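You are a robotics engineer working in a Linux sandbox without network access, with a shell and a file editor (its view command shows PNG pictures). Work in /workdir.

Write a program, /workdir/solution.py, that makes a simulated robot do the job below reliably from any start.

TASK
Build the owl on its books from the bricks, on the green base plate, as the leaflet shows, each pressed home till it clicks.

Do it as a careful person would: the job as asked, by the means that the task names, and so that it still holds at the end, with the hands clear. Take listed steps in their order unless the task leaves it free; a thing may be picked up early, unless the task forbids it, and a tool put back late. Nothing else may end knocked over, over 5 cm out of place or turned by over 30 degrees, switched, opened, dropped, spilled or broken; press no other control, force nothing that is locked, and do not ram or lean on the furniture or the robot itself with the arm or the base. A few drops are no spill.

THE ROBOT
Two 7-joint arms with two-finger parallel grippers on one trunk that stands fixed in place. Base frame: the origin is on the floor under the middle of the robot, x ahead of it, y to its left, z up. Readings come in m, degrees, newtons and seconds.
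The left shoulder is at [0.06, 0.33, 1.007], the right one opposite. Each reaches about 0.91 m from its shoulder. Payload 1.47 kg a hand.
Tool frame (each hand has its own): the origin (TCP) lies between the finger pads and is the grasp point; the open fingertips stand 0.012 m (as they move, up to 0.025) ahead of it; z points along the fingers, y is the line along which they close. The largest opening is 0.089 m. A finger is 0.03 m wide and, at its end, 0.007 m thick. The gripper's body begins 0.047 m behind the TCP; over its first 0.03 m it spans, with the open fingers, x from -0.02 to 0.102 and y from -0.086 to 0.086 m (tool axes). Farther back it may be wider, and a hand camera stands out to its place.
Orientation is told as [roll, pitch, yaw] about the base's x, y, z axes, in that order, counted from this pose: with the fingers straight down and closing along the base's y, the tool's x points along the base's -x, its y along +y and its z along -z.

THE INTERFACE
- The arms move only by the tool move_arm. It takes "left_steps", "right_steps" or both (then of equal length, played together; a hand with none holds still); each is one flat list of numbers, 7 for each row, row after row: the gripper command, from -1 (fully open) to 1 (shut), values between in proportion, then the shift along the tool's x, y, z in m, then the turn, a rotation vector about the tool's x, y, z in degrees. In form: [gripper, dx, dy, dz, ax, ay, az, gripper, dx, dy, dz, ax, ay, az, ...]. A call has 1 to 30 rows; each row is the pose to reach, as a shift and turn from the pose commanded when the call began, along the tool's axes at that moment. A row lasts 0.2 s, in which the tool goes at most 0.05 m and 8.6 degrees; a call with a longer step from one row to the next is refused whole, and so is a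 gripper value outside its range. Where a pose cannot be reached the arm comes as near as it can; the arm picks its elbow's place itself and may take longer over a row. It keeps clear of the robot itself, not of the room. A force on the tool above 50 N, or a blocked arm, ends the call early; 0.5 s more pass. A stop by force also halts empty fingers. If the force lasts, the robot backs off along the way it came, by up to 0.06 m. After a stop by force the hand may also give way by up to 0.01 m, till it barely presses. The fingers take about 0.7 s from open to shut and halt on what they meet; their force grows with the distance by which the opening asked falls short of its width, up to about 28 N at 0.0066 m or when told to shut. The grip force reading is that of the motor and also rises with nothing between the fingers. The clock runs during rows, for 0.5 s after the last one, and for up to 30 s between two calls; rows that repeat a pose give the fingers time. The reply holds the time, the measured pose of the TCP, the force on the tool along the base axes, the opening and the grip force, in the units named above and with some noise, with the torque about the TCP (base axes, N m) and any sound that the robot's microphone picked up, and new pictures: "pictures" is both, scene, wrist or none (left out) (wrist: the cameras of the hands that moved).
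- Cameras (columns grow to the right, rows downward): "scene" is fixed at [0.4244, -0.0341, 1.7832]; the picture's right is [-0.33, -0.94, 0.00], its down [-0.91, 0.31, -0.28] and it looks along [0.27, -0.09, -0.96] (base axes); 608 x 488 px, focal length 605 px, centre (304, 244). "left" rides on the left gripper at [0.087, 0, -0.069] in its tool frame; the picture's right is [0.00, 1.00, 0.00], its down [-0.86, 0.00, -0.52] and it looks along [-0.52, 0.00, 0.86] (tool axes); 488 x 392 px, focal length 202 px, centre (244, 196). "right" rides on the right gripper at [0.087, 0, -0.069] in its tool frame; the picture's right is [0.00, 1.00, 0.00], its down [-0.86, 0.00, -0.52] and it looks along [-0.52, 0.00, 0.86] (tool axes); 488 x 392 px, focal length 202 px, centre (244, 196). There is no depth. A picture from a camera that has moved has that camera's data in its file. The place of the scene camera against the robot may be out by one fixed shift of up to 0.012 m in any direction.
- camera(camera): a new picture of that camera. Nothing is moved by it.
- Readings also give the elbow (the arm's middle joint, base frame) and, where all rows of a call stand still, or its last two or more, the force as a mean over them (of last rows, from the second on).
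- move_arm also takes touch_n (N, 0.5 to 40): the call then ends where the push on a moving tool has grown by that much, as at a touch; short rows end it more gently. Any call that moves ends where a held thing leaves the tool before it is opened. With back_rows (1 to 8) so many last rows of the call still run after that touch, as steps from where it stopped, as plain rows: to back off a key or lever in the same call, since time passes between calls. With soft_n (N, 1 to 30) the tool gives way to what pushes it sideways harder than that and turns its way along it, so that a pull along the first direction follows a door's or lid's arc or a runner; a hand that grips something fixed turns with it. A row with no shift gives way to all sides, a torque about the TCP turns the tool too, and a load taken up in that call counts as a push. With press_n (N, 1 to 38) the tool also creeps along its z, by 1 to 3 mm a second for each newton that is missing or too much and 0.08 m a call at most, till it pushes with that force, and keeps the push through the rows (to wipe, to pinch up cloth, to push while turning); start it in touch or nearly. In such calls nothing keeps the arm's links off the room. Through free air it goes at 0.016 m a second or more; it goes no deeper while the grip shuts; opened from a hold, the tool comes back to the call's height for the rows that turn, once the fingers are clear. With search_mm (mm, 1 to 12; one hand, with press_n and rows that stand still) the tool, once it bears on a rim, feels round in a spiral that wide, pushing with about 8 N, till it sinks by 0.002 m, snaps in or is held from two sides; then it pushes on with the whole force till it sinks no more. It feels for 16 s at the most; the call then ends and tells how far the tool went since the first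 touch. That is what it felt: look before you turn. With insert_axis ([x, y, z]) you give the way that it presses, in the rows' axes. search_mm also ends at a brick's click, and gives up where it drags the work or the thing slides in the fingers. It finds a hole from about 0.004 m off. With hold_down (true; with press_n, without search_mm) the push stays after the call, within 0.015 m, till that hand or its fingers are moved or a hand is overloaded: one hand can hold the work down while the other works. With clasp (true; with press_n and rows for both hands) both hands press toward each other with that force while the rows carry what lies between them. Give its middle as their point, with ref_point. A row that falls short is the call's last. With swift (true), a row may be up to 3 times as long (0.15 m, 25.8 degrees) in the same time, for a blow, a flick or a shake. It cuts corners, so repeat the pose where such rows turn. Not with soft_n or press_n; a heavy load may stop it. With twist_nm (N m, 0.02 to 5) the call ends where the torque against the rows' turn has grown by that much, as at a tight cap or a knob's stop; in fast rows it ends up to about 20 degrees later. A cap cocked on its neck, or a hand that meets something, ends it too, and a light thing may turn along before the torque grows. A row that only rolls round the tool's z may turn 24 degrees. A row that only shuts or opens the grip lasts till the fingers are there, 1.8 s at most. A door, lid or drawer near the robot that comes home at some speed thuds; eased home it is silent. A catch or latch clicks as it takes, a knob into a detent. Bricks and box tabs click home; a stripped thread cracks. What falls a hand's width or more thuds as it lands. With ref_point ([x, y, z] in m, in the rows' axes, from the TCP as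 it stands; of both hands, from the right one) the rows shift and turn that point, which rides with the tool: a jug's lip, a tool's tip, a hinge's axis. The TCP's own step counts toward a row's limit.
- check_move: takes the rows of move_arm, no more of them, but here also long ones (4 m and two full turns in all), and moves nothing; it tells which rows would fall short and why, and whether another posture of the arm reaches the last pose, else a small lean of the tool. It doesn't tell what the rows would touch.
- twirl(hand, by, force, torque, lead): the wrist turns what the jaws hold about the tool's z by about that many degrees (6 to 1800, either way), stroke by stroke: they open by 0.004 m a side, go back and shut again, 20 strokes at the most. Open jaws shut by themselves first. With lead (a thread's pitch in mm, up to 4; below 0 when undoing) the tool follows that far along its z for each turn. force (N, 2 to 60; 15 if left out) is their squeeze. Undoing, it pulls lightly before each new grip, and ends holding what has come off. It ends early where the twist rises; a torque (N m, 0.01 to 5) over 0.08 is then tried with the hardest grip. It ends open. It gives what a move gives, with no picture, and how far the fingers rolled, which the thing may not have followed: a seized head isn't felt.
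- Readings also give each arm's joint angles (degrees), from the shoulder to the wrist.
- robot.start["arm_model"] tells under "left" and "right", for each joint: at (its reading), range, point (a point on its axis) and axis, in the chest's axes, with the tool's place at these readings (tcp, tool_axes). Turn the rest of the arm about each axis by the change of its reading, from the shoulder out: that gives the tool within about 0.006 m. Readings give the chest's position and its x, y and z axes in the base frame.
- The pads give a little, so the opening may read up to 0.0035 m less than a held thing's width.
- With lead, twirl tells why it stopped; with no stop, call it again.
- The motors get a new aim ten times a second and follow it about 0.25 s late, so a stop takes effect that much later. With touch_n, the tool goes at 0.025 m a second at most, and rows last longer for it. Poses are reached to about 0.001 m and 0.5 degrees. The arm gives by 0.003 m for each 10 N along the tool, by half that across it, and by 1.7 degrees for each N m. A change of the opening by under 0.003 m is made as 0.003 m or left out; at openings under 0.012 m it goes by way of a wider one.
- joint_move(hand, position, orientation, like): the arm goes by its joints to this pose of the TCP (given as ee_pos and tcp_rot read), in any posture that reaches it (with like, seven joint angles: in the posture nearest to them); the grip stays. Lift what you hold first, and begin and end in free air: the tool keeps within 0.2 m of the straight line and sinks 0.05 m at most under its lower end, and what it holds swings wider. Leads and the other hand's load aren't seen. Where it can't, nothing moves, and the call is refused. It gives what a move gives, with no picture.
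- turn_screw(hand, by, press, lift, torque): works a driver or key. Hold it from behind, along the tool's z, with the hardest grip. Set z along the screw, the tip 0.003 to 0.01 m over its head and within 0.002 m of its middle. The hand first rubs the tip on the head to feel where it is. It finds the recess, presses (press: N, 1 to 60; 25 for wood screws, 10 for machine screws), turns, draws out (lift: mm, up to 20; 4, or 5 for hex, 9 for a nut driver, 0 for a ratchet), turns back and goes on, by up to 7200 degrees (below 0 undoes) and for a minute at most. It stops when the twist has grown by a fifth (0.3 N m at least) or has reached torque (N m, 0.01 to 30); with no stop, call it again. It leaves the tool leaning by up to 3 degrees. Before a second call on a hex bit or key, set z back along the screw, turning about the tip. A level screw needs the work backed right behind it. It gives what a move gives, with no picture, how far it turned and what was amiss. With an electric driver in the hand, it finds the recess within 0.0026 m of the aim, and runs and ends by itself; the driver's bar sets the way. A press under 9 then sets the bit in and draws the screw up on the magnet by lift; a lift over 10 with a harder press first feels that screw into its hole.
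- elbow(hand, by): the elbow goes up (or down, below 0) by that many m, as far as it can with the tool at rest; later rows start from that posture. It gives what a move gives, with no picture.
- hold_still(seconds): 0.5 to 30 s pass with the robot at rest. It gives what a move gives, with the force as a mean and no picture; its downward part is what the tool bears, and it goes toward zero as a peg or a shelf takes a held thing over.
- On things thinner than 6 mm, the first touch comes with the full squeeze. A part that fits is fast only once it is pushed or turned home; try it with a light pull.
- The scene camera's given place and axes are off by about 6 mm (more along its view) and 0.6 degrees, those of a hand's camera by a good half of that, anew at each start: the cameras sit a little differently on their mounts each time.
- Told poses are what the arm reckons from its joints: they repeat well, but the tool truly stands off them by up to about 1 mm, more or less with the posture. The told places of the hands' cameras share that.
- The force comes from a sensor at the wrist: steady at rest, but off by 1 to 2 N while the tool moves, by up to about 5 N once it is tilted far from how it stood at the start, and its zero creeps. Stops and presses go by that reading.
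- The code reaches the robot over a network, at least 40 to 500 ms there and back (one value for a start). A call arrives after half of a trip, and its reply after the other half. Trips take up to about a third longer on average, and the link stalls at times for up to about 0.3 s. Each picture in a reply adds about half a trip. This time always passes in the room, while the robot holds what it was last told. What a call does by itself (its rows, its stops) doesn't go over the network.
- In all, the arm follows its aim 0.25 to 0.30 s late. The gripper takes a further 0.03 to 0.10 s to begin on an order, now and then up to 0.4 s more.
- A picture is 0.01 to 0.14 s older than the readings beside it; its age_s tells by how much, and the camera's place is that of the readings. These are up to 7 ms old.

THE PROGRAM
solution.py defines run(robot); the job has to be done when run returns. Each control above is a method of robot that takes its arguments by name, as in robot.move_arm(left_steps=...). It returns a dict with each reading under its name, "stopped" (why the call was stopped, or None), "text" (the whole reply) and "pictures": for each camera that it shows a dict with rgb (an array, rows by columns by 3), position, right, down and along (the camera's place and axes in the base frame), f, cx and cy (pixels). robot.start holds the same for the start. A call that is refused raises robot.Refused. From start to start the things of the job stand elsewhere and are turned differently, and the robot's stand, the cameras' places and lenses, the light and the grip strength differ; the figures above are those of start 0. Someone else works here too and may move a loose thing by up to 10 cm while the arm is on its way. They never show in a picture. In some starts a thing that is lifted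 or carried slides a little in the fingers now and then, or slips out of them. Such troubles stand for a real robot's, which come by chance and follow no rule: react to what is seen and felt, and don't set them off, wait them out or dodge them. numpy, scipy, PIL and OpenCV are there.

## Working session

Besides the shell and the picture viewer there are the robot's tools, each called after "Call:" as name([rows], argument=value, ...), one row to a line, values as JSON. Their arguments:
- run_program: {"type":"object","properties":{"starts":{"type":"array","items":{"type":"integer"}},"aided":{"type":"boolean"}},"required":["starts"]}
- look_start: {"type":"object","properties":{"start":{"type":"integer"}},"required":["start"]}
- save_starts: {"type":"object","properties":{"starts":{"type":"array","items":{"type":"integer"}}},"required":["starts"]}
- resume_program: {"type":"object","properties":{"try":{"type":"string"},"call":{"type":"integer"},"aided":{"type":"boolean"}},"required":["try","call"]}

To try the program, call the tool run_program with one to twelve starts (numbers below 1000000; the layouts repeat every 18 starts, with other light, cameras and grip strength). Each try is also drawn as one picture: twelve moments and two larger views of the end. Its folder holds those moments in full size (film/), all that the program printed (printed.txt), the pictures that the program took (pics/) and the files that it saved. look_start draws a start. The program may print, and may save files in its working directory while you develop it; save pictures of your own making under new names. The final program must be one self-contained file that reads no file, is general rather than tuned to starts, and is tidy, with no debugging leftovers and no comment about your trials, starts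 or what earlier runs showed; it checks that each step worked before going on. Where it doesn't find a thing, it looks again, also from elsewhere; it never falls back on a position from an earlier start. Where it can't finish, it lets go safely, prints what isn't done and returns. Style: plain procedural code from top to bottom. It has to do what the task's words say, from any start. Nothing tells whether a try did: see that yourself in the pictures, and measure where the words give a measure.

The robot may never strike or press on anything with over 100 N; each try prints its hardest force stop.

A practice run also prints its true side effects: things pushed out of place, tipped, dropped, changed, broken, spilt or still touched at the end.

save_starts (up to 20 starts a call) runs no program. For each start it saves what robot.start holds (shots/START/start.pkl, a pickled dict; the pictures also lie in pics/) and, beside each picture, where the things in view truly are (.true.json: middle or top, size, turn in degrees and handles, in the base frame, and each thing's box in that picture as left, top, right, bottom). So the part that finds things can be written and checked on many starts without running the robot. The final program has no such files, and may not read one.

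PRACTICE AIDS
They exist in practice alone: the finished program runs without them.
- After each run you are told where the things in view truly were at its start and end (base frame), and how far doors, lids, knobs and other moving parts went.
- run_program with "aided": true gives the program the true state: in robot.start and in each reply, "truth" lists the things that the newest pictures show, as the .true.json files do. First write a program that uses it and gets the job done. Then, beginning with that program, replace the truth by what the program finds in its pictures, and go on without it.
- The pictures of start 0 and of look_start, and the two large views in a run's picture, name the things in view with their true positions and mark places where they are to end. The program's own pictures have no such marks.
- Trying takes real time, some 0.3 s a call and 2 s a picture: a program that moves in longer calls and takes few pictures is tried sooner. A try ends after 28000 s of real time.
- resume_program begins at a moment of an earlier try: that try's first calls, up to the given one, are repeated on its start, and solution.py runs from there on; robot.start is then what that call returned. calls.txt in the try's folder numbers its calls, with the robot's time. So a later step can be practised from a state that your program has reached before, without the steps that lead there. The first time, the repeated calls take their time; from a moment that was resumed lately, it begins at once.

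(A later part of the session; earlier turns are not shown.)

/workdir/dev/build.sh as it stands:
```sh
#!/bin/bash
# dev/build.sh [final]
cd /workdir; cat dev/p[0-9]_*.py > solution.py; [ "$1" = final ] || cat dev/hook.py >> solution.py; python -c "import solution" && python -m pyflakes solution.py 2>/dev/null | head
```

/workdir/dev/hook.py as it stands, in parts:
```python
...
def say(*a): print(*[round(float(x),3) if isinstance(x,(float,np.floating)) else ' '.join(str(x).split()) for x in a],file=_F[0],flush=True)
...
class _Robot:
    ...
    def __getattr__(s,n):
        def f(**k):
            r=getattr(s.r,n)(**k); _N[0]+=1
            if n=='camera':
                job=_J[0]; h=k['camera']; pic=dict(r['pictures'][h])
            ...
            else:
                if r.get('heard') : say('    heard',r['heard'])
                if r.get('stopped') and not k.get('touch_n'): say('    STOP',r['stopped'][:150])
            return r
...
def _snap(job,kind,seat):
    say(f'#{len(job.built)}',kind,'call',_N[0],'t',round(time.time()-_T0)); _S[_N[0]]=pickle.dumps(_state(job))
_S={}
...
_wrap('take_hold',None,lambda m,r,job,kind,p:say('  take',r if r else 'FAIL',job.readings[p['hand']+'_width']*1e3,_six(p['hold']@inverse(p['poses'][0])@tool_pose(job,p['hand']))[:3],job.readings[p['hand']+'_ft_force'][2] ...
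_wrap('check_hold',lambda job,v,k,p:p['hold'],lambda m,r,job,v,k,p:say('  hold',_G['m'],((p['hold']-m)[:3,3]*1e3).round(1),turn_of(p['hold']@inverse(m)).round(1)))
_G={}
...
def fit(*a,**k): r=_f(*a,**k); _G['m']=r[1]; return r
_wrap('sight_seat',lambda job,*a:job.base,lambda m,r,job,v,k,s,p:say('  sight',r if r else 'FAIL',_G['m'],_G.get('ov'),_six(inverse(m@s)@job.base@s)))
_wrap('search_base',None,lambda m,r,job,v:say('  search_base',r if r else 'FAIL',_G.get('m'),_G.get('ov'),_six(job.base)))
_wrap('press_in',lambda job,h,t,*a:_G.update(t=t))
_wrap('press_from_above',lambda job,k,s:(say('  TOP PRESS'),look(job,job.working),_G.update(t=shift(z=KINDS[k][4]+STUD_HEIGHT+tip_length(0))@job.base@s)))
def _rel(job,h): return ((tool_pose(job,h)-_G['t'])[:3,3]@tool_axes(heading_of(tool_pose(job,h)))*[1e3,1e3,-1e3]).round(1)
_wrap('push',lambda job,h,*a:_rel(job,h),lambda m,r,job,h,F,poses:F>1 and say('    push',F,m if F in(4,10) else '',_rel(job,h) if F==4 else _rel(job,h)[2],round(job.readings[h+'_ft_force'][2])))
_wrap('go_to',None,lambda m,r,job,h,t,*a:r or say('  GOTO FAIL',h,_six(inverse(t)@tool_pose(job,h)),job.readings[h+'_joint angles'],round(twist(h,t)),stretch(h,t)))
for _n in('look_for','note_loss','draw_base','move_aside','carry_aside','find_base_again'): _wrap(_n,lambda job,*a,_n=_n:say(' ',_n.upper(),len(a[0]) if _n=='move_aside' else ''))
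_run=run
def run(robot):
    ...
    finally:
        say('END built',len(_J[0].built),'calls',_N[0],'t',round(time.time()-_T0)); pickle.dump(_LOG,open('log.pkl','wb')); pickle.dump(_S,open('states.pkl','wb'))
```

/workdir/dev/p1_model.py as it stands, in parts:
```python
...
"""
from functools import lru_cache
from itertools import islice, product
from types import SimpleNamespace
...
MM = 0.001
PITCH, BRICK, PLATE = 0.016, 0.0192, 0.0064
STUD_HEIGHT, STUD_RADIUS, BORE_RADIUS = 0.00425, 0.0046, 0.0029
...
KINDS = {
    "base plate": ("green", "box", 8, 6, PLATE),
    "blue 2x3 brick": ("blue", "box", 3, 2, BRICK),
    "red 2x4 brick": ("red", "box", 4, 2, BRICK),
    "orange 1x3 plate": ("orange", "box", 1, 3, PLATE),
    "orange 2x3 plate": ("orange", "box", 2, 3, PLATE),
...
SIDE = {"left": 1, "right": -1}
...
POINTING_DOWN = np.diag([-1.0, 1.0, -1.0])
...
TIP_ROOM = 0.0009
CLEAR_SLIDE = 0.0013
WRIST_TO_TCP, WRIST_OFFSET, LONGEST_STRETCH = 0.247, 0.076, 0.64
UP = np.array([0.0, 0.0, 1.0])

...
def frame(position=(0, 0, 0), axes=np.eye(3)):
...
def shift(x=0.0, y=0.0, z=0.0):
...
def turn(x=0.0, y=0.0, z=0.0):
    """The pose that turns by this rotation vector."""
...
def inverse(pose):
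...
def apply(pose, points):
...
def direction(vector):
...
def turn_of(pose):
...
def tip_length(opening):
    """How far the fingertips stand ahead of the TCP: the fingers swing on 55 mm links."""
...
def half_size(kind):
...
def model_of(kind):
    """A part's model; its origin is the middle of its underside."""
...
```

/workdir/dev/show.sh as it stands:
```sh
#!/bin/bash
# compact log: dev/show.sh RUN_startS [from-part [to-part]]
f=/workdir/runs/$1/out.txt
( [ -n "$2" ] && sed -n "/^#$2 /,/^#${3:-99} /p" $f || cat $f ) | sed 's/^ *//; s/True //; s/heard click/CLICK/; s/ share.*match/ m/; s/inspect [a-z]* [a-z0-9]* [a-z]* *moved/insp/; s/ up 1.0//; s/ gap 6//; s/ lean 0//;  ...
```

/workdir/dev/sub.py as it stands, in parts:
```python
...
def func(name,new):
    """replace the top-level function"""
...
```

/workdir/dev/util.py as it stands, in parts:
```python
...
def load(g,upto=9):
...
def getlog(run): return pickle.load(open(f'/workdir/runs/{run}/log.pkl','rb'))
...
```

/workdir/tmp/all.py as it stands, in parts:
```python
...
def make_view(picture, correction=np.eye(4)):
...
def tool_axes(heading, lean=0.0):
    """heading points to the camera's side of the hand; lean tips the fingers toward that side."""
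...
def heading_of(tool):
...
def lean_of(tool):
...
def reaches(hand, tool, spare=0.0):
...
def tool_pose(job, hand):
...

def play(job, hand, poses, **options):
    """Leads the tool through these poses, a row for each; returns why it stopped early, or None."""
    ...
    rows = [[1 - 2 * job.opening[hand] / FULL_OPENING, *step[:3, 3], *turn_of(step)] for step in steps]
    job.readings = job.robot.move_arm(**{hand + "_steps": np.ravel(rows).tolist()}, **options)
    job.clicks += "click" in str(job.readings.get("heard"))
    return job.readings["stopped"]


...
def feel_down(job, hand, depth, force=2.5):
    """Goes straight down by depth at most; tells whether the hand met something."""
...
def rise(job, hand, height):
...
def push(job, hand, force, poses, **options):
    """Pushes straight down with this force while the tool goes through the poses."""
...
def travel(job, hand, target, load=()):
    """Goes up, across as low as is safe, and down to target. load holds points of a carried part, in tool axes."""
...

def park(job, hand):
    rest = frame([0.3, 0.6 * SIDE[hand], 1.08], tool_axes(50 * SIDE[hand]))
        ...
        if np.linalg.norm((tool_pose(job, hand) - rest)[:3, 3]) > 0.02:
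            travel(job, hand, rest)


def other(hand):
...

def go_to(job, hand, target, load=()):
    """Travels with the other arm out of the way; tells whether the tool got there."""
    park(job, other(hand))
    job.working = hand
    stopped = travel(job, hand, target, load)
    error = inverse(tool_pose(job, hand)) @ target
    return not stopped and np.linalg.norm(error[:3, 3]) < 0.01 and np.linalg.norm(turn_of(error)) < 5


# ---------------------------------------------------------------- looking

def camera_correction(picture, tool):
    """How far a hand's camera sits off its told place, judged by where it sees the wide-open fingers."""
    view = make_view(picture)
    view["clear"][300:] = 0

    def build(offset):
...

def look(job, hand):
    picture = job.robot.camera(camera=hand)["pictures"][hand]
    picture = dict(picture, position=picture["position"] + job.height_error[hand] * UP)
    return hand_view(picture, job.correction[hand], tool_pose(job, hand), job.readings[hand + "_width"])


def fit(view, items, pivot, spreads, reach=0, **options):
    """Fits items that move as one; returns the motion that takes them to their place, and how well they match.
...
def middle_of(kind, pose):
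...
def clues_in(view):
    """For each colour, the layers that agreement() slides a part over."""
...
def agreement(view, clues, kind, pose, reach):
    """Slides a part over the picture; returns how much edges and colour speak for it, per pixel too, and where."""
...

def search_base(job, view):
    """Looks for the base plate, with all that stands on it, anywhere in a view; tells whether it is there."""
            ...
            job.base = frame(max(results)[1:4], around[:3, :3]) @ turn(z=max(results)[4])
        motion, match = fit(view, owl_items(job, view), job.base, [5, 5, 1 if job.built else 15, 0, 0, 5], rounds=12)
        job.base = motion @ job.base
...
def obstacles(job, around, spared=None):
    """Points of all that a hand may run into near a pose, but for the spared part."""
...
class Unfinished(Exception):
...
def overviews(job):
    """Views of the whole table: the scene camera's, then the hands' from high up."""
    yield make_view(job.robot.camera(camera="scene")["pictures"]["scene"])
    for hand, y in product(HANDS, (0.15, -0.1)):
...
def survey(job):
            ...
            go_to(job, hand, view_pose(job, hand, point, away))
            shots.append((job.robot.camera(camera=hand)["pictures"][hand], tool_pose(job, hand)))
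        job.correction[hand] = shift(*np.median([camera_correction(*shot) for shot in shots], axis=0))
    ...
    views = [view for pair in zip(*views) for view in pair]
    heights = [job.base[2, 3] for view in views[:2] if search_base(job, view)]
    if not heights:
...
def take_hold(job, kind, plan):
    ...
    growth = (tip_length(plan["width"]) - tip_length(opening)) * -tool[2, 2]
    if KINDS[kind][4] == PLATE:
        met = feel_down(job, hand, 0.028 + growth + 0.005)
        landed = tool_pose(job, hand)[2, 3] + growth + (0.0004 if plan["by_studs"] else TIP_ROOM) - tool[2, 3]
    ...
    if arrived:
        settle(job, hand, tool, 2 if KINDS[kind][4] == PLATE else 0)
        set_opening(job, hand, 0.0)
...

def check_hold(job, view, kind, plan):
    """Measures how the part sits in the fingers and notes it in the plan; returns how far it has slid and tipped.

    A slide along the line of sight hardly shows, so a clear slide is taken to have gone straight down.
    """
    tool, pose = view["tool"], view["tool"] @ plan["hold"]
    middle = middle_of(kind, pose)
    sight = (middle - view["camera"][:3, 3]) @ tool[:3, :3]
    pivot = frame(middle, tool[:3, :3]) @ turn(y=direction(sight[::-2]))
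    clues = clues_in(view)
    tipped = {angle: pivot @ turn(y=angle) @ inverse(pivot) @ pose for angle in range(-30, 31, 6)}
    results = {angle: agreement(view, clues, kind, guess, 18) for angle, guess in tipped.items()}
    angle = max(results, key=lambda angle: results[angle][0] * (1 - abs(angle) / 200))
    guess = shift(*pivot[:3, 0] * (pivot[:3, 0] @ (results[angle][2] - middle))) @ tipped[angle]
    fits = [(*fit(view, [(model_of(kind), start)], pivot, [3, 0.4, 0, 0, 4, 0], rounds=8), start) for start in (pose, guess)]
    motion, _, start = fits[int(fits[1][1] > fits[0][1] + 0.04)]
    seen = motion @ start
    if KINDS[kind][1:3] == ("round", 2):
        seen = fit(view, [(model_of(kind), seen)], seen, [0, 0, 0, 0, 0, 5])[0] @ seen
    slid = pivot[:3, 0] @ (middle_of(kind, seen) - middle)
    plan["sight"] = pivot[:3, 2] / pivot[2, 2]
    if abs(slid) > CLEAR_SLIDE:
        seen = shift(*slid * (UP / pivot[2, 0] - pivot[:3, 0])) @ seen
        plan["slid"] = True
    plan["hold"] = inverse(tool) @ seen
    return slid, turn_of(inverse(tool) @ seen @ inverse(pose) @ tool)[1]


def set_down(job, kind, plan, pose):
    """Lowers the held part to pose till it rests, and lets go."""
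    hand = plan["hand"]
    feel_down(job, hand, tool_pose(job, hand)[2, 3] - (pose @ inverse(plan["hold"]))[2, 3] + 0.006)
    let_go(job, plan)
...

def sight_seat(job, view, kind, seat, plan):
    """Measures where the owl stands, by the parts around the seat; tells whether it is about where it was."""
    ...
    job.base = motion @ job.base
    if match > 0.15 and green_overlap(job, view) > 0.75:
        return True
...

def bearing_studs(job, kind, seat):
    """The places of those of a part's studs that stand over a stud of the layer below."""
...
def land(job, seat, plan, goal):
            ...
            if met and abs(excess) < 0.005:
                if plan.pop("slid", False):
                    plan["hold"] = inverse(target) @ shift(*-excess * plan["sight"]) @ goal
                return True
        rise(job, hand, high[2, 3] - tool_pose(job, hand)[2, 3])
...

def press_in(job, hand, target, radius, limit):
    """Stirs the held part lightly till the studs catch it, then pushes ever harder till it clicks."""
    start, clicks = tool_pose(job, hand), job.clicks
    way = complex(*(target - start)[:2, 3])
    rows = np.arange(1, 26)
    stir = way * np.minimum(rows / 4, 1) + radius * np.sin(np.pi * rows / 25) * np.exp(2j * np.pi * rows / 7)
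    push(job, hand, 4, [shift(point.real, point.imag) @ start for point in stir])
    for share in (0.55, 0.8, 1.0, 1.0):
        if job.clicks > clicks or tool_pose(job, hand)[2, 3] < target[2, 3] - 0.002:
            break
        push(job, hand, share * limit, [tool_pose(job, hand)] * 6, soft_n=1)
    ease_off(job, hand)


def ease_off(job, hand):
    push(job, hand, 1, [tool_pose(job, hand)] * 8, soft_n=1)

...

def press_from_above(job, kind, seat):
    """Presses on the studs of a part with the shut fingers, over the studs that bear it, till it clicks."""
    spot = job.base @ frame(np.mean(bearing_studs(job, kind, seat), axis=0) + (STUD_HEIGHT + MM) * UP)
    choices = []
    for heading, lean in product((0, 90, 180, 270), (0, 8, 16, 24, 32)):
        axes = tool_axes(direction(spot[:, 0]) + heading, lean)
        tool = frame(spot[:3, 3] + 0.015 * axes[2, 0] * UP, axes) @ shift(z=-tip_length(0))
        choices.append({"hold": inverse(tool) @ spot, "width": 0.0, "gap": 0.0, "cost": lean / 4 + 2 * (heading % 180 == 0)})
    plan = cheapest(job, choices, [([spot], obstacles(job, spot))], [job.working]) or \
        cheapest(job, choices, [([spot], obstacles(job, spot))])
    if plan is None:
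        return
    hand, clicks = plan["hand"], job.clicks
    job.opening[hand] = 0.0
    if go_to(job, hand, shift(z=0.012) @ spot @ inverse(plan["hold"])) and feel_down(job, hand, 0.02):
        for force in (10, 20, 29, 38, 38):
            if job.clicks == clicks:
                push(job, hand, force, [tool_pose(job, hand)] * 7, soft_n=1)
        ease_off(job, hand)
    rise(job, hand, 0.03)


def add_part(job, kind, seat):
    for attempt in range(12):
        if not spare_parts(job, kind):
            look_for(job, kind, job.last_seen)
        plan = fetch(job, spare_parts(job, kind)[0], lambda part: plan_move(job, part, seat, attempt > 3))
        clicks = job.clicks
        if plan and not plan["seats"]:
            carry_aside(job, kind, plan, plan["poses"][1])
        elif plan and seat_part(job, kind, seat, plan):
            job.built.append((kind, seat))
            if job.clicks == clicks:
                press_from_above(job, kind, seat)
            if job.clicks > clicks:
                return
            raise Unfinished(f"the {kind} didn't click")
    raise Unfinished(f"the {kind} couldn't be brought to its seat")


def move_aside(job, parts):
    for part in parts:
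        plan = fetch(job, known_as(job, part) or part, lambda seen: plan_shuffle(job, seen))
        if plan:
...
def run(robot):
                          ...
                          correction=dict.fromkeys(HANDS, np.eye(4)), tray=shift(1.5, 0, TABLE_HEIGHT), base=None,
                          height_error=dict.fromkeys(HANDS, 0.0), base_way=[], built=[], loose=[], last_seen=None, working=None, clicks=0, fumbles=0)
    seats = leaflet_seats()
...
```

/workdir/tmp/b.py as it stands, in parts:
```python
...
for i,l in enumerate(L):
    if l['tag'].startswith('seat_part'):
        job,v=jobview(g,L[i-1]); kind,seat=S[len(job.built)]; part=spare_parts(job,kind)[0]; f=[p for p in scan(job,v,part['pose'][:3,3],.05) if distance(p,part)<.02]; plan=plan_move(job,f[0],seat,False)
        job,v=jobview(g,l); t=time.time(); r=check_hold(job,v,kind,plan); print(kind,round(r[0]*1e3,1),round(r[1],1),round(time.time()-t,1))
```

```bash
cd /workdir; cat > tmp/j.py <<'E'
import sys; sys.path.insert(0,'dev'); from util import *
L=getlog('009_start17')
print(L[35]['truth'][:3])
for i in (33,34,35,36,37,38,39,40):
    print(i,[(t['name'][:5]+t['name'][-9:],np.round(t['middle'],4).tolist()) for t in L[i]['truth'] if t.get('middle',[0]*3)[2]>0.81])
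E
python tmp/j.py | cut -c1-900; grep -n -B3 -A3 "CLICK\|click, pop" runs/009_start17/out.txt | tail -22 | cut -c1-100
```

```text
[{'name': 'green base plate', 'centre': [0.481, 0.1, 0.743], 'size': [0.128, 0.096, 0.011], 'yaw': -78.0, 'tilt': 0, 'foot_top_z': [0.738, 0.749]}, {'name': 'blue two-by-three brick', 'centre': [0.475, 0.123, 0.756], 'size': [0.048, 0.032, 0.023], 'yaw': 102.0, 'tilt': 0, 'foot_top_z': [0.744, 0.768]}, {'name': 'blue two-by-three brick', 'centre': [0.486, 0.076, 0.756], 'size': [0.048, 0.032, 0.023], 'yaw': 102.0, 'tilt': 0, 'foot_top_z': [0.744, 0.768]}]
33 []
34 []
35 []
36 []
37 []
38 []
39 []
40 []
216-push 14.4  -0.2 14
217-push 18.0  -0.2 18
218-push 18.0  -0.3 18
219:heard click, pop
220-#16 yellow round brick call 374 t 1508
221-pic 46 call 376
222-inspect yellow round brick moved 0.6 up 1.0 share 0.70 match 0.45 right lean 0 tw 23 w 31 gap 6 
--
248-pic 51 call 425
249-hold 0.179 [-0.5 0.3 -0.2] [-0. -1.5 0. ]
250-sight True 0.436 0.996 [-1.5 0.4 -0. 0. 0. 0.1]
251:heard click, pop
252-push 4 [0.4 0.1 4.3] [ 0. -0.5 0.3] 4
253-#19 brown round brick call 433 t 1712
254-pic 52 call 437
--
257-pic 53 call 443
258-hold 0.32 [-1. -0.3 -0.7] [-0. -1.5 -0. ]
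259-sight True 0.462 0.998 [ 0.1 0. -0. 0. 0. -0.8]
260:heard click, pop
261-push 4 [1.3 2.1 4.8] [0.4 0.9 0.9] 3
262-END built 20 calls 452 t 1767
```

```bash
cd /workdir
cat > tmp/j.py <<'E'
import sys; sys.path.insert(0,'dev'); from util import *
for s in (6,17,3,0,2,12):
    L=getlog(f'009_start{s}')
    for h in ('left','right'):
        P=np.array([l['read'][h+'_joint angles'] for l in L[1:] if l['hand']!=h]); W=np.array([l['read'][h+'_joint angles'] for l in L[1:] if l['hand']==h])
        print(s,h,'park',P[-1].round(),'j1',P[:,0].min(),P[:,0].max(),'work j1',W[:,0].min(),W[:,0].max(),'j3',W[:,2].min(),W[:,2].max(),'j5',W[:,4].min(),W[:,4].max())
st=pickle.load(open('shots/0/start.pkl','rb'))
print([j['range'] for j in st['arm_model']['left']['joints']] if 'joints' in st['arm_model']['left'] else st['arm_model']['left'])
E
python tmp/j.py | cut -c1-700; dev/show.sh 009_start3 13 | sed 's/pic [0-9]* | //g; s/insp.*take/take/' | cut -c1-400
```

```text
6 left park [-25. -25. -19. 121.  -8.  82.   9.] j1 -46.4 -23.6 work j1 -6.0 22.8 j3 2.3 25.9 j5 -27.7 -0.7
6 right park [ 18. -39. -47. 119. -27.  90.  29.] j1 4.0 18.1 work j1 13.1 175.7 j3 -130.5 -13.4 j5 -76.7 27.4
17 left park [-44. -23.  -3. 121.  -1.  82.   3.] j1 -44.4 -1.4 work j1 -13.0 42.2 j3 -30.1 35.4 j5 -20.0 6.3
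17 right park [-48. -23.  -0. 121.  -0.  82.   2.] j1 -154.6 -47.8 work j1 -132.4 20.6 j3 40.6 149.9 j5 -59.7 10.0
3 left park [ 10. -35. -42. 120. -23.  88.  24.] j1 -46.1 10.1 work j1 -9.1 56.1 j3 -43.3 17.3 j5 -10.1 11.8
3 right park [ 26. -44. -50. 118. -32.  93.  33.] j1 -20.8 36.0 work j1 -7.7 81.0 j3 -47.8 17.6 j5 -6.0 39.2
0 left park [  5. -32. -40. 120. -20.  86.  21.] j1 -41.7 5.3 work j1 -17.5 40.3 j3 -8.5 24.6 j5 -21.3 6.4
0 right park [-18. -26. -24. 121. -10.  83.  12.] j1 -43.8 -17.6 work j1 -32.6 27.3 j3 -19.7 32.3 j5 -21.2 14.6
2 left park [-54. -23.   5. 120.   2.  82.  -0.] j1 -54.8 -39.1 work j1 -24.9 35.4 j3 0.4 40.2 j5 -31.2 -7.1
2 right park [-73. -24.  19. 120.   8.  83.  -6.] j1 -72.9 -29.1 work j1 -25.9 16.2 j3 -2.8 53.5 j5 -41.0 2.4
12 left park [ 19. -40. -47. 119. -28.  90.  29.] j1 -28.2 18.9 work j1 -6.8 55.7 j3 -20.3 24.0 j5 -3.2 14.2
12 right park [ 55. -73. -48. 114. -53. 117.  55.] j1 1.7 54.8 work j1 7.9 175.3 j3 -116.7 -7.6 j5 -73.0 32.3
{'at': [37.96, -7.53, 3.1, 104.11, 0.4, 83.42, -139.01], 'range': [[-175.0, 175.0], [-116.0, 118.0], [-175.0, 175.0], [-3.0, 181.0], [-175.0, 175.0], [-95.0, 178.0], [-175.0, 175.0]], 'point': [[0.06, 0.33, 0.0], [0.06, 0.33, 0.0], [0.0297, 0.3536, 0.2905], [0.0689, 0.3194, 0.2973], [0.3321, 0.09, 0.335], [0.3321, 0.09, 0.335], [0.3895, 0.0402, 0.238]], 'axis': [[0.0, 0.0, -1.0], [0.6151, 0.7884, 0.0], [0.1033, -0.0806, -0.9914], [0.6565, 0.7543, 0.0071], [-0.7498, 0.6516, 0.1147], [0.6559, 0.7548, 0.0002], [0.0, -0.0003, 1.0]], 'slides': [False, False, False, False, False, False, False], 'tcp': [0.3895, 0.0402, 0.0882], 'tool_axes': [[-1.0, -0.0001, 0.0], [-0.0001, 1.0, 0.0003], [0.0, 0.000

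#13 orange 2x3 plate call 359 t 1410 | take 47.6 [0. 0.4 0.2] 0.3 | hold 0.371 [-0.1 -0.5 -0.1] [-0. -0.2 -0. ] | sight 0.466 1.0 [-1.3 0.3 -0. 0. 0. 0.2] | push 4 [ 0.1 -0. 3. ] [-0.3 -0.2 2.5] 3 | push 9.9  2.6 10 | CLICK | push 14.4  -0.3 14 | 
#14 brown 2x4 plate call 380 t 1486 | take 63.7 [0. 0.5 0.2] 0.2 | hold 0.39 [ 0.3 -0.4 0.1] [0. 3.3 0. ] | sight 0.29 1.0 [-0.3 0.2 0. 0. 0. -0.6] | push 4 [ 0.5 -0. 3. ] [ 0.3 -1.3 2. ] 3 | push 9.9  1.8 8 | push 14.4  0.0 14 | push 18.0  -0.2 16 | push 18.0  -0.5 17 | TOP PRESS | CLICK | push 10 [0.6 0. 0.5] -0.4 10 | 
#15 yellow round brick call 410 t 1608 | take 31.5 [0. 0.3 0. ] 0.6 | hold 0.264 [-0. -0.4 0.1] [-0. -0.6 0.3] | sight 0.386 1.0 [0.6 0. 0. 0. 0. 0.1] | push 4 [-0. -0.3 3. ] [0.5 0.2 2.7] 3 | push 9.9  2.5 10 | CLICK | push 14.4  -0.1 15 | 
#16 yellow round brick call 429 t 1680 | take 31.5 [-0. 0. 0.] -0.5 | hold 0.101 [0.2 0. 0.1] [0. 0.5 0. ] | sight 0.321 1.0 [0.4 0.7 0. 0. 0. 0.4] | push 4 [2.1 0.3 4.3] [-1. -0.1 2.6] 2 | push 9.9  0.8 9 | CLICK | push 14.4  -0.0 14 | 
#17 brown 2x4 plate call 448 t 1749 | take 31.5 [ 0. -0.1 -0.2] 0.7 | hold 0.28 [ 0.1 -0.5 0.1] [-0. -0.5 0. ] | sight 0.428 1.0 [-0.1 1. -0. 0. 0. -0.6] | push 4 [0. 0.1 3.3] [-0.6 -0.3 3. ] 5 | push 13.2  2.9 12 | push 19.2  2.7 17 | CLICK | push 24.0  -0.3 23 | 
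#18 brown round brick call 470 t 1831 | take 15.7 [-0. 0.1 0. ] 0.6 | hold 0.382 [-0.7 -0.3 -0.5] [-0. -1.2 0. ] | sight 0.494 0.997 [ 1.1 -1.8 -0. 0. 0. 0.7] | CLICK | push 4 [-0.7 0.1 3. ] [0.2 1.2 1.4] 4 | 
#19 brown round brick call 485 t 1876 | take 15.7 [-0. 0. 0.] 0.4 | hold 0.35 [-1. -0.4 -0.4] [ 0. -3.3 0. ] | sight 0.464 1.0 [-1.6 -0.1 -0. 0. 0. 0.4] | push 4 [ 2.9 -1.6 4.8] [0.6 0.1 0.9] 4 | push 4.95  0.6 5 | push 7.2  0.6 7 | push 9.0  0.4 9 | push 9.0  0.4 9 | TOP PRESS | CLICK | 
END built 20 calls 511 t 1961 | 
```

```bash
cd /workdir; cat > tmp/e.py <<'E'
import sys; sys.path.insert(0,'dev'); from sub import *
sub('''def play(job, hand, poses, **options):''','''def listen(job, reply):
    """Keeps count of the parts on the owl that have yet to click; one that comes loose again pops."""
    heard = str(reply.get("heard"))
    job.unclicked = max(job.unclicked + heard.count("pop") - heard.count("click"), 0)
    return reply


def play(job, hand, poses, **options):''')
sub('''job.robot.move_arm(**{hand + "_steps": np.ravel(rows).tolist()}, **options)
    job.clicks += "click" in str(job.readings.get("heard"))
''','''listen(job, job.robot.move_arm(**{hand + "_steps": np.ravel(rows).tolist()}, **options))
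''')
sub('''def look(job, hand):
    picture = job.robot.camera(camera=hand)["pictures"][hand]
''','''def snapshot(job, camera):
    return listen(job, job.robot.camera(camera=camera))["pictures"][camera]


def look(job, hand):
    picture = snapshot(job, hand)
''')
sub('make_view(job.robot.camera(camera="scene")["pictures"]["scene"])','make_view(snapshot(job, "scene"))')
sub('(job.robot.camera(camera=hand)["pictures"][hand], tool','(snapshot(job, hand), tool')
sub('clicks=0','unclicked=0')
sub('1 if job.built else 15, 0, 0, 5], rounds=12)','height_spread, 0, 0, 5], rounds=12)')
sub('def search_base(job, view):','def search_base(job, view, height_spread=0):')
sub('if search_base(job, view)]','if search_base(job, view, 15)]')
sub('''UP = np.array''','''RESTING_JOINTS = [-48.0, -23.0, 0.0, 121.0, 0.0, 82.0, 2.0]
UP = np.array''')
func('park','''
def elbow_swing(job, hand):
    return abs(job.readings[hand + "_joint angles"][2])


def park(job, hand):
    """Takes the arm out to its side, and puts its elbow back up if that has wandered."""
    rest = frame([0.3, 0.6 * SIDE[hand], 1.08], tool_axes(50 * SIDE[hand]))
    for _ in range(3):
        if np.linalg.norm((tool_pose(job, hand) - rest)[:3, 3]) > 0.02:
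            travel(job, hand, rest)
    if elbow_swing(job, hand) > 25:
        with suppress(job.robot.Refused):
            job.readings = listen(job, job.robot.joint_move(hand=hand, position=rest[:3, 3].tolist(),
                                                            orientation=[0, 0, -130 * SIDE[hand]], like=RESTING_JOINTS))
''')
sub('from functools import lru_cache\nfrom itertools import islice, product','from contextlib import suppress\nfrom functools import lru_cache\nfrom itertools import product')
func('go_to','''
def go_to(job, hand, target, load=()):
    """Travels with the other arm out of the way; tells whether the tool got there."""
    park(job, other(hand))
    job.working = hand
    for afresh in (elbow_swing(job, hand) > 65, True):
        if afresh:
            park(job, hand, load)
        stopped = travel(job, hand, target, load)
        error = inverse(tool_pose(job, hand)) @ target
        if not stopped and np.linalg.norm(error[:3, 3]) < 0.01 and np.linalg.norm(turn_of(error)) < 5:
            return True
        if not reaches(hand, target) or len(load) and job.readings[hand + "_width"] < 0.004:
            break
    return False
''')
sub('def park(job, hand):','def park(job, hand, load=()):')
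sub('travel(job, hand, rest)','travel(job, hand, rest, load)')
func('check_hold','''
def check_hold(job, view, kind, plan):
    """Measures how the part sits in the fingers and notes it in the plan; tells whether it still sits level.

    A slide along the line of sight hardly shows, so a clear slide is taken to have gone straight down.
    """
    tool, pose = view["tool"], view["tool"] @ plan["hold"]
    middle = middle_of(kind, pose)
    sight = (middle - view["camera"][:3, 3]) @ tool[:3, :3]
    pivot = frame(middle, tool[:3, :3]) @ turn(y=direction(sight[::-2]))
    clues = clues_in(view)
    guesses = {}
    for angle in range(-30, 31, 6):
        tipped = pivot @ turn(y=angle) @ inverse(pivot) @ pose
        score, _, place = agreement(view, clues, kind, tipped, 18)
        guesses[angle] = score * (1 - abs(angle) / 200), shift(*pivot[:3, 0] * (pivot[:3, 0] @ (place - middle))) @ tipped
    readings = []
    for start, tipping, doubt in ((pose, 0, 0), (guesses[0][1], 0, 0.03), (max(guesses.values(), key=lambda guess: guess[0])[1], 4, 0.06)):
        motion, match = fit(view, [(model_of(kind), start)], pivot, [3, 0.4, 0, 0, tipping, 0], rounds=8)
        level = np.linalg.norm(turn_of(inverse(pose) @ motion @ start)) < 6
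        if level != bool(tipping):
            readings.append((match - doubt, level, motion @ start))
    _, level, seen = max(readings, key=lambda reading: reading[0])
    if KINDS[kind][1:3] == ("round", 2):
        seen = fit(view, [(model_of(kind), seen)], seen, [0, 0, 0, 0, 0, 5])[0] @ seen
    slid = pivot[:3, 0] @ (middle_of(kind, seen) - middle)
    if abs(slid) > CLEAR_SLIDE:
        seen = shift(*slid * (UP / pivot[2, 0] - pivot[:3, 0])) @ seen
        plan["unsure along"] = pivot[:3, 2] / pivot[2, 2]
    plan["hold"] = inverse(tool) @ seen
    return level
''')
sub('''                if plan.pop("slid", False):
                    plan["hold"] = inverse(target) @ shift(*-excess * plan["sight"]) @ goal
''','''                plan["hold"] = inverse(target) @ shift(*-excess * plan.pop("unsure along", np.zeros(3))) @ goal
''')
func('bearing_studs','''
def studs_under(job, kind, seat):
    """The places of the studs that go into a part on its seat."""
    studs = np.vstack([apply(pose, model_of(name)["studs"]) for name, pose in [("base plate", np.eye(4))] + job.built])
    return studs[np.all(np.abs(apply(inverse(seat), studs)) < np.append(half_size(kind), MM), axis=1)]
''')
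func('press_in','''
def press_in(job, hand, target, radius, limit):
    """Stirs the held part lightly till the studs catch it, then pushes ever harder; tells whether it went down."""
    start = tool_pose(job, hand)
    way = complex(*(target - start)[:2, 3])
    rows = np.arange(1, 26)
    stir = way * np.minimum(rows / 4, 1) + radius * np.sin(np.pi * rows / 25) * np.exp(2j * np.pi * rows / 7)
    push(job, hand, min(limit / 3, 4), [shift(point.real, point.imag) @ start for point in stir])
    for share in (0.55, 0.8, 1.0, 1.0):
        if (tool_pose(job, hand) - target)[2, 3] > (-0.002 if job.unclicked else NEARLY_HOME):
            push(job, hand, share * limit, [tool_pose(job, hand)] * 6, soft_n=1)
    down = (tool_pose(job, hand) - target)[2, 3] < NEARLY_HOME
    ease_off(job, hand)
    return down or not job.unclicked
''')
sub('CLEAR_SLIDE = 0.0013\n','CLEAR_SLIDE = 0.0013\nNEARLY_HOME = 0.0016\n')
sub('push(job, hand, 1, [tool_pose(job, hand)] * 8, soft_n=1)','push(job, hand, 2.5, [tool_pose(job, hand)] * 8, soft_n=1)')
func('seat_part','''
def put_aside(job, kind, plan):
    """Leaves the held part on a free spot of the tray, or else where it came from."""
    hand, origin = plan["hand"], plan["poses"][0]
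    spots = free_spots(job, hand, tool_pose(job, hand))
    pose = plan_put_down(job, kind, hand, plan, lean_of(origin @ inverse(plan["hold"])), spots)
    carry_aside(job, kind, plan, origin if pose is None else pose)


def seat_part(job, kind, seat, plan):
    """Carries the held part to its seat, presses it in and lets go; tells whether it was left there."""
    hand = plan["hand"]
    aim = inverse(job.base) @ plan["poses"][1]
    studs = len(studs_under(job, kind, seat))
    for attempt in range(4):
        above = shift(z=0.03) @ job.base @ aim @ inverse(plan["hold"])
        back = shift(*-0.03 * tool_axes(heading_of(above))[:, 0]) @ above
        arrived = go_to(job, hand, back if reaches(hand, back) else above, load_of(kind, plan))
        if not holds(job, plan):
            note_loss(job, hand)
            return False
        view = look(job, hand)
        if not (check_hold(job, view, kind, plan) and arrived):
            break
        if not sight_seat(job, view, kind, seat, plan, 0.05 if attempt else 0.15):
            find_base_again(job, hand, load_of(kind, plan))
            continue
        job.unclicked += 1
        if land(job, seat, plan, job.base @ aim):
            target = job.base @ aim @ inverse(plan["hold"])
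            tries = ((0.003, 6), (0.0045, 10), (0.006, 14))[:3 if studs < 6 else 2]
            if any(press_in(job, hand, target, radius, min(force + 3 * studs, 24)) for radius, force in tries) or studs >= 6:
                job.base = shift(*(tool_pose(job, hand) - target)[:2, 3]) @ job.base
                let_go(job, plan)
                return True
            rise(job, hand, 0.025)
        job.unclicked = max(job.unclicked - 1, 0)
    put_aside(job, kind, plan)
    return False
''')
sub('def sight_seat(job, view, kind, seat, plan):','def sight_seat(job, view, kind, seat, plan, least_match):')
sub('if match > 0.15 and green','if match > least_match and green')
func('press_from_above','''
def press_from_above(job, kind, seat):
    """Presses on a part's studs with the shut fingers, over the studs that bear it, till all has clicked.

    Returns how far the part then stands above its seat, or None if the fingers didn't get at it.
    """
    bearing = studs_under(job, kind, seat)[:, :2]
    studs = [stud for stud in apply(seat, model_of(kind)["studs"]) if np.linalg.norm(bearing - stud[:2], axis=1).min() < MM]
    spot = job.base @ frame(np.mean(studs, axis=0) + (STUD_HEIGHT + MM) * UP)
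    choices = []
    for heading, lean in product((0, 90, 180, 270), (0, 8, 16, 24, 32)):
        axes = tool_axes(direction(spot[:, 0]) + heading, lean)
        tool = frame(spot[:3, 3] + 0.015 * axes[2, 0] * UP, axes) @ shift(z=-tip_length(0))
        choices.append({"hold": inverse(tool) @ spot, "width": 0.0, "gap": 0.0, "cost": lean / 4 + 2 * (heading % 180 == 0)})
    stages = [([spot], obstacles(job, spot))]
    plan = cheapest(job, choices, stages, [job.working]) or cheapest(job, choices, stages)
    if plan is None:
        return None
    hand, home, height = plan["hand"], shift(z=-MM) @ spot @ inverse(plan["hold"]), None
    job.opening[hand] = 0.0
    if go_to(job, hand, shift(z=0.013) @ home) and feel_down(job, hand, 0.016):
        for force in (10, 20, 29, 38, 38):
            if job.unclicked:
                push(job, hand, force, [tool_pose(job, hand)] * 7, soft_n=1)
        height = (tool_pose(job, hand) - home)[2, 3]
    rise(job, hand, 0.03)
    return height


def press_home(job):
    """Presses on the newest parts till none is left unclicked; tells whether the very newest is down on its seat."""
    for _ in range(2):
        for number, (kind, seat) in enumerate(job.built[:-4:-1]):
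            if job.unclicked:
                height = press_from_above(job, kind, seat)
                if number == 0 and job.unclicked and (height is None or height > NEARLY_HOME):
                    return False
    return True
''')
func('add_part','''
def add_part(job, kind, seat):
    for attempt in range(12):
        if not spare_parts(job, kind):
            look_for(job, kind, job.last_seen)
        plan = fetch(job, spare_parts(job, kind)[0], lambda part: plan_move(job, part, seat, attempt > 3))
        if plan and not plan["seats"]:
            carry_aside(job, kind, plan, plan["poses"][1])
        elif plan and seat_part(job, kind, seat, plan):
            job.built.append((kind, seat))
            if press_home(job):
                return
            job.built.pop()
            job.unclicked -= 1
            plan["poses"][0] = shift(z=0.004) @ frame((job.base @ seat)[:3, 3], plan["poses"][1][:3, :3])
            if take_hold(job, kind, plan):
                put_aside(job, kind, plan)
            else:
                note_loss(job, plan["hand"])
    raise Unfinished(f"the {kind} couldn't be brought to its seat")
''')
sub('''    if KINDS[kind][4] == PLATE:
        met =''','''    on_ground = KINDS[kind][4] == PLATE and plan["poses"][0][2, 3] < job.tray[2, 3] + 0.015
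    if on_ground:
        met =''')
sub('2 if KINDS[kind][4] == PLATE else 0)','2 * on_ground)')
# hook
sub("if r.get('heard') : say('    heard',r['heard'])\n                if r.get('stopped')","if n=='joint_move': say('  jm')\n                if r.get('stopped')")
sub("            if n=='camera':","            if r.get('heard') : say('    heard',r['heard'],*(['in']+[f.name for f in traceback.extract_stack()[-7:-1] if f.name not in('w','play','follow','glide')][-2:] if r['heard']!='click' or n=='camera' else []))\n            if n=='camera':")
sub("lambda m,r,job,v,k,p:say('  hold',","lambda m,r,job,v,k,p:say('  hold' if r else '  TIPPED',")
sub("lambda m,r,job,v,k,s,p:say('  sight'","lambda m,r,job,v,k,s,p,*a:say('  sight'")
sub("lambda m,r,job,v:say('  search_base'","lambda m,r,job,v,*a:say('  search_base'")
sub("(say('  TOP PRESS'),look(job,job.working),","(say('  TOP PRESS',k,job.unclicked),")
sub("F>1 and say('    push',F,m if F in(4,10) else '',_rel(job,h) if F==4 else","F!=2.5 and say('    push',F,m if F in(3,4,10) else '',_rel(job,h) if F<=4 else")
sub("'carry_aside','find_base_again'","'carry_aside','put_aside','find_base_again'")
sub("say(f'#{len(job.built)}',kind,","say(f'#{len(job.built)}',kind,'UNCLICKED '*job.unclicked+")
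sub("say('END built',len(_J[0].built),","say('END built',len(_J[0].built),'unclicked',_J[0].unclicked,")
E
python tmp/e.py && dev/build.sh; python - <<'E'
import sys; sys.path.insert(0,'/workdir'); from solution import *
print(Rotation.from_matrix(tool_axes(50)@POINTING_DOWN).as_euler('xyz',degrees=True))
E
```

```text
[   0.    0. -130.]
```

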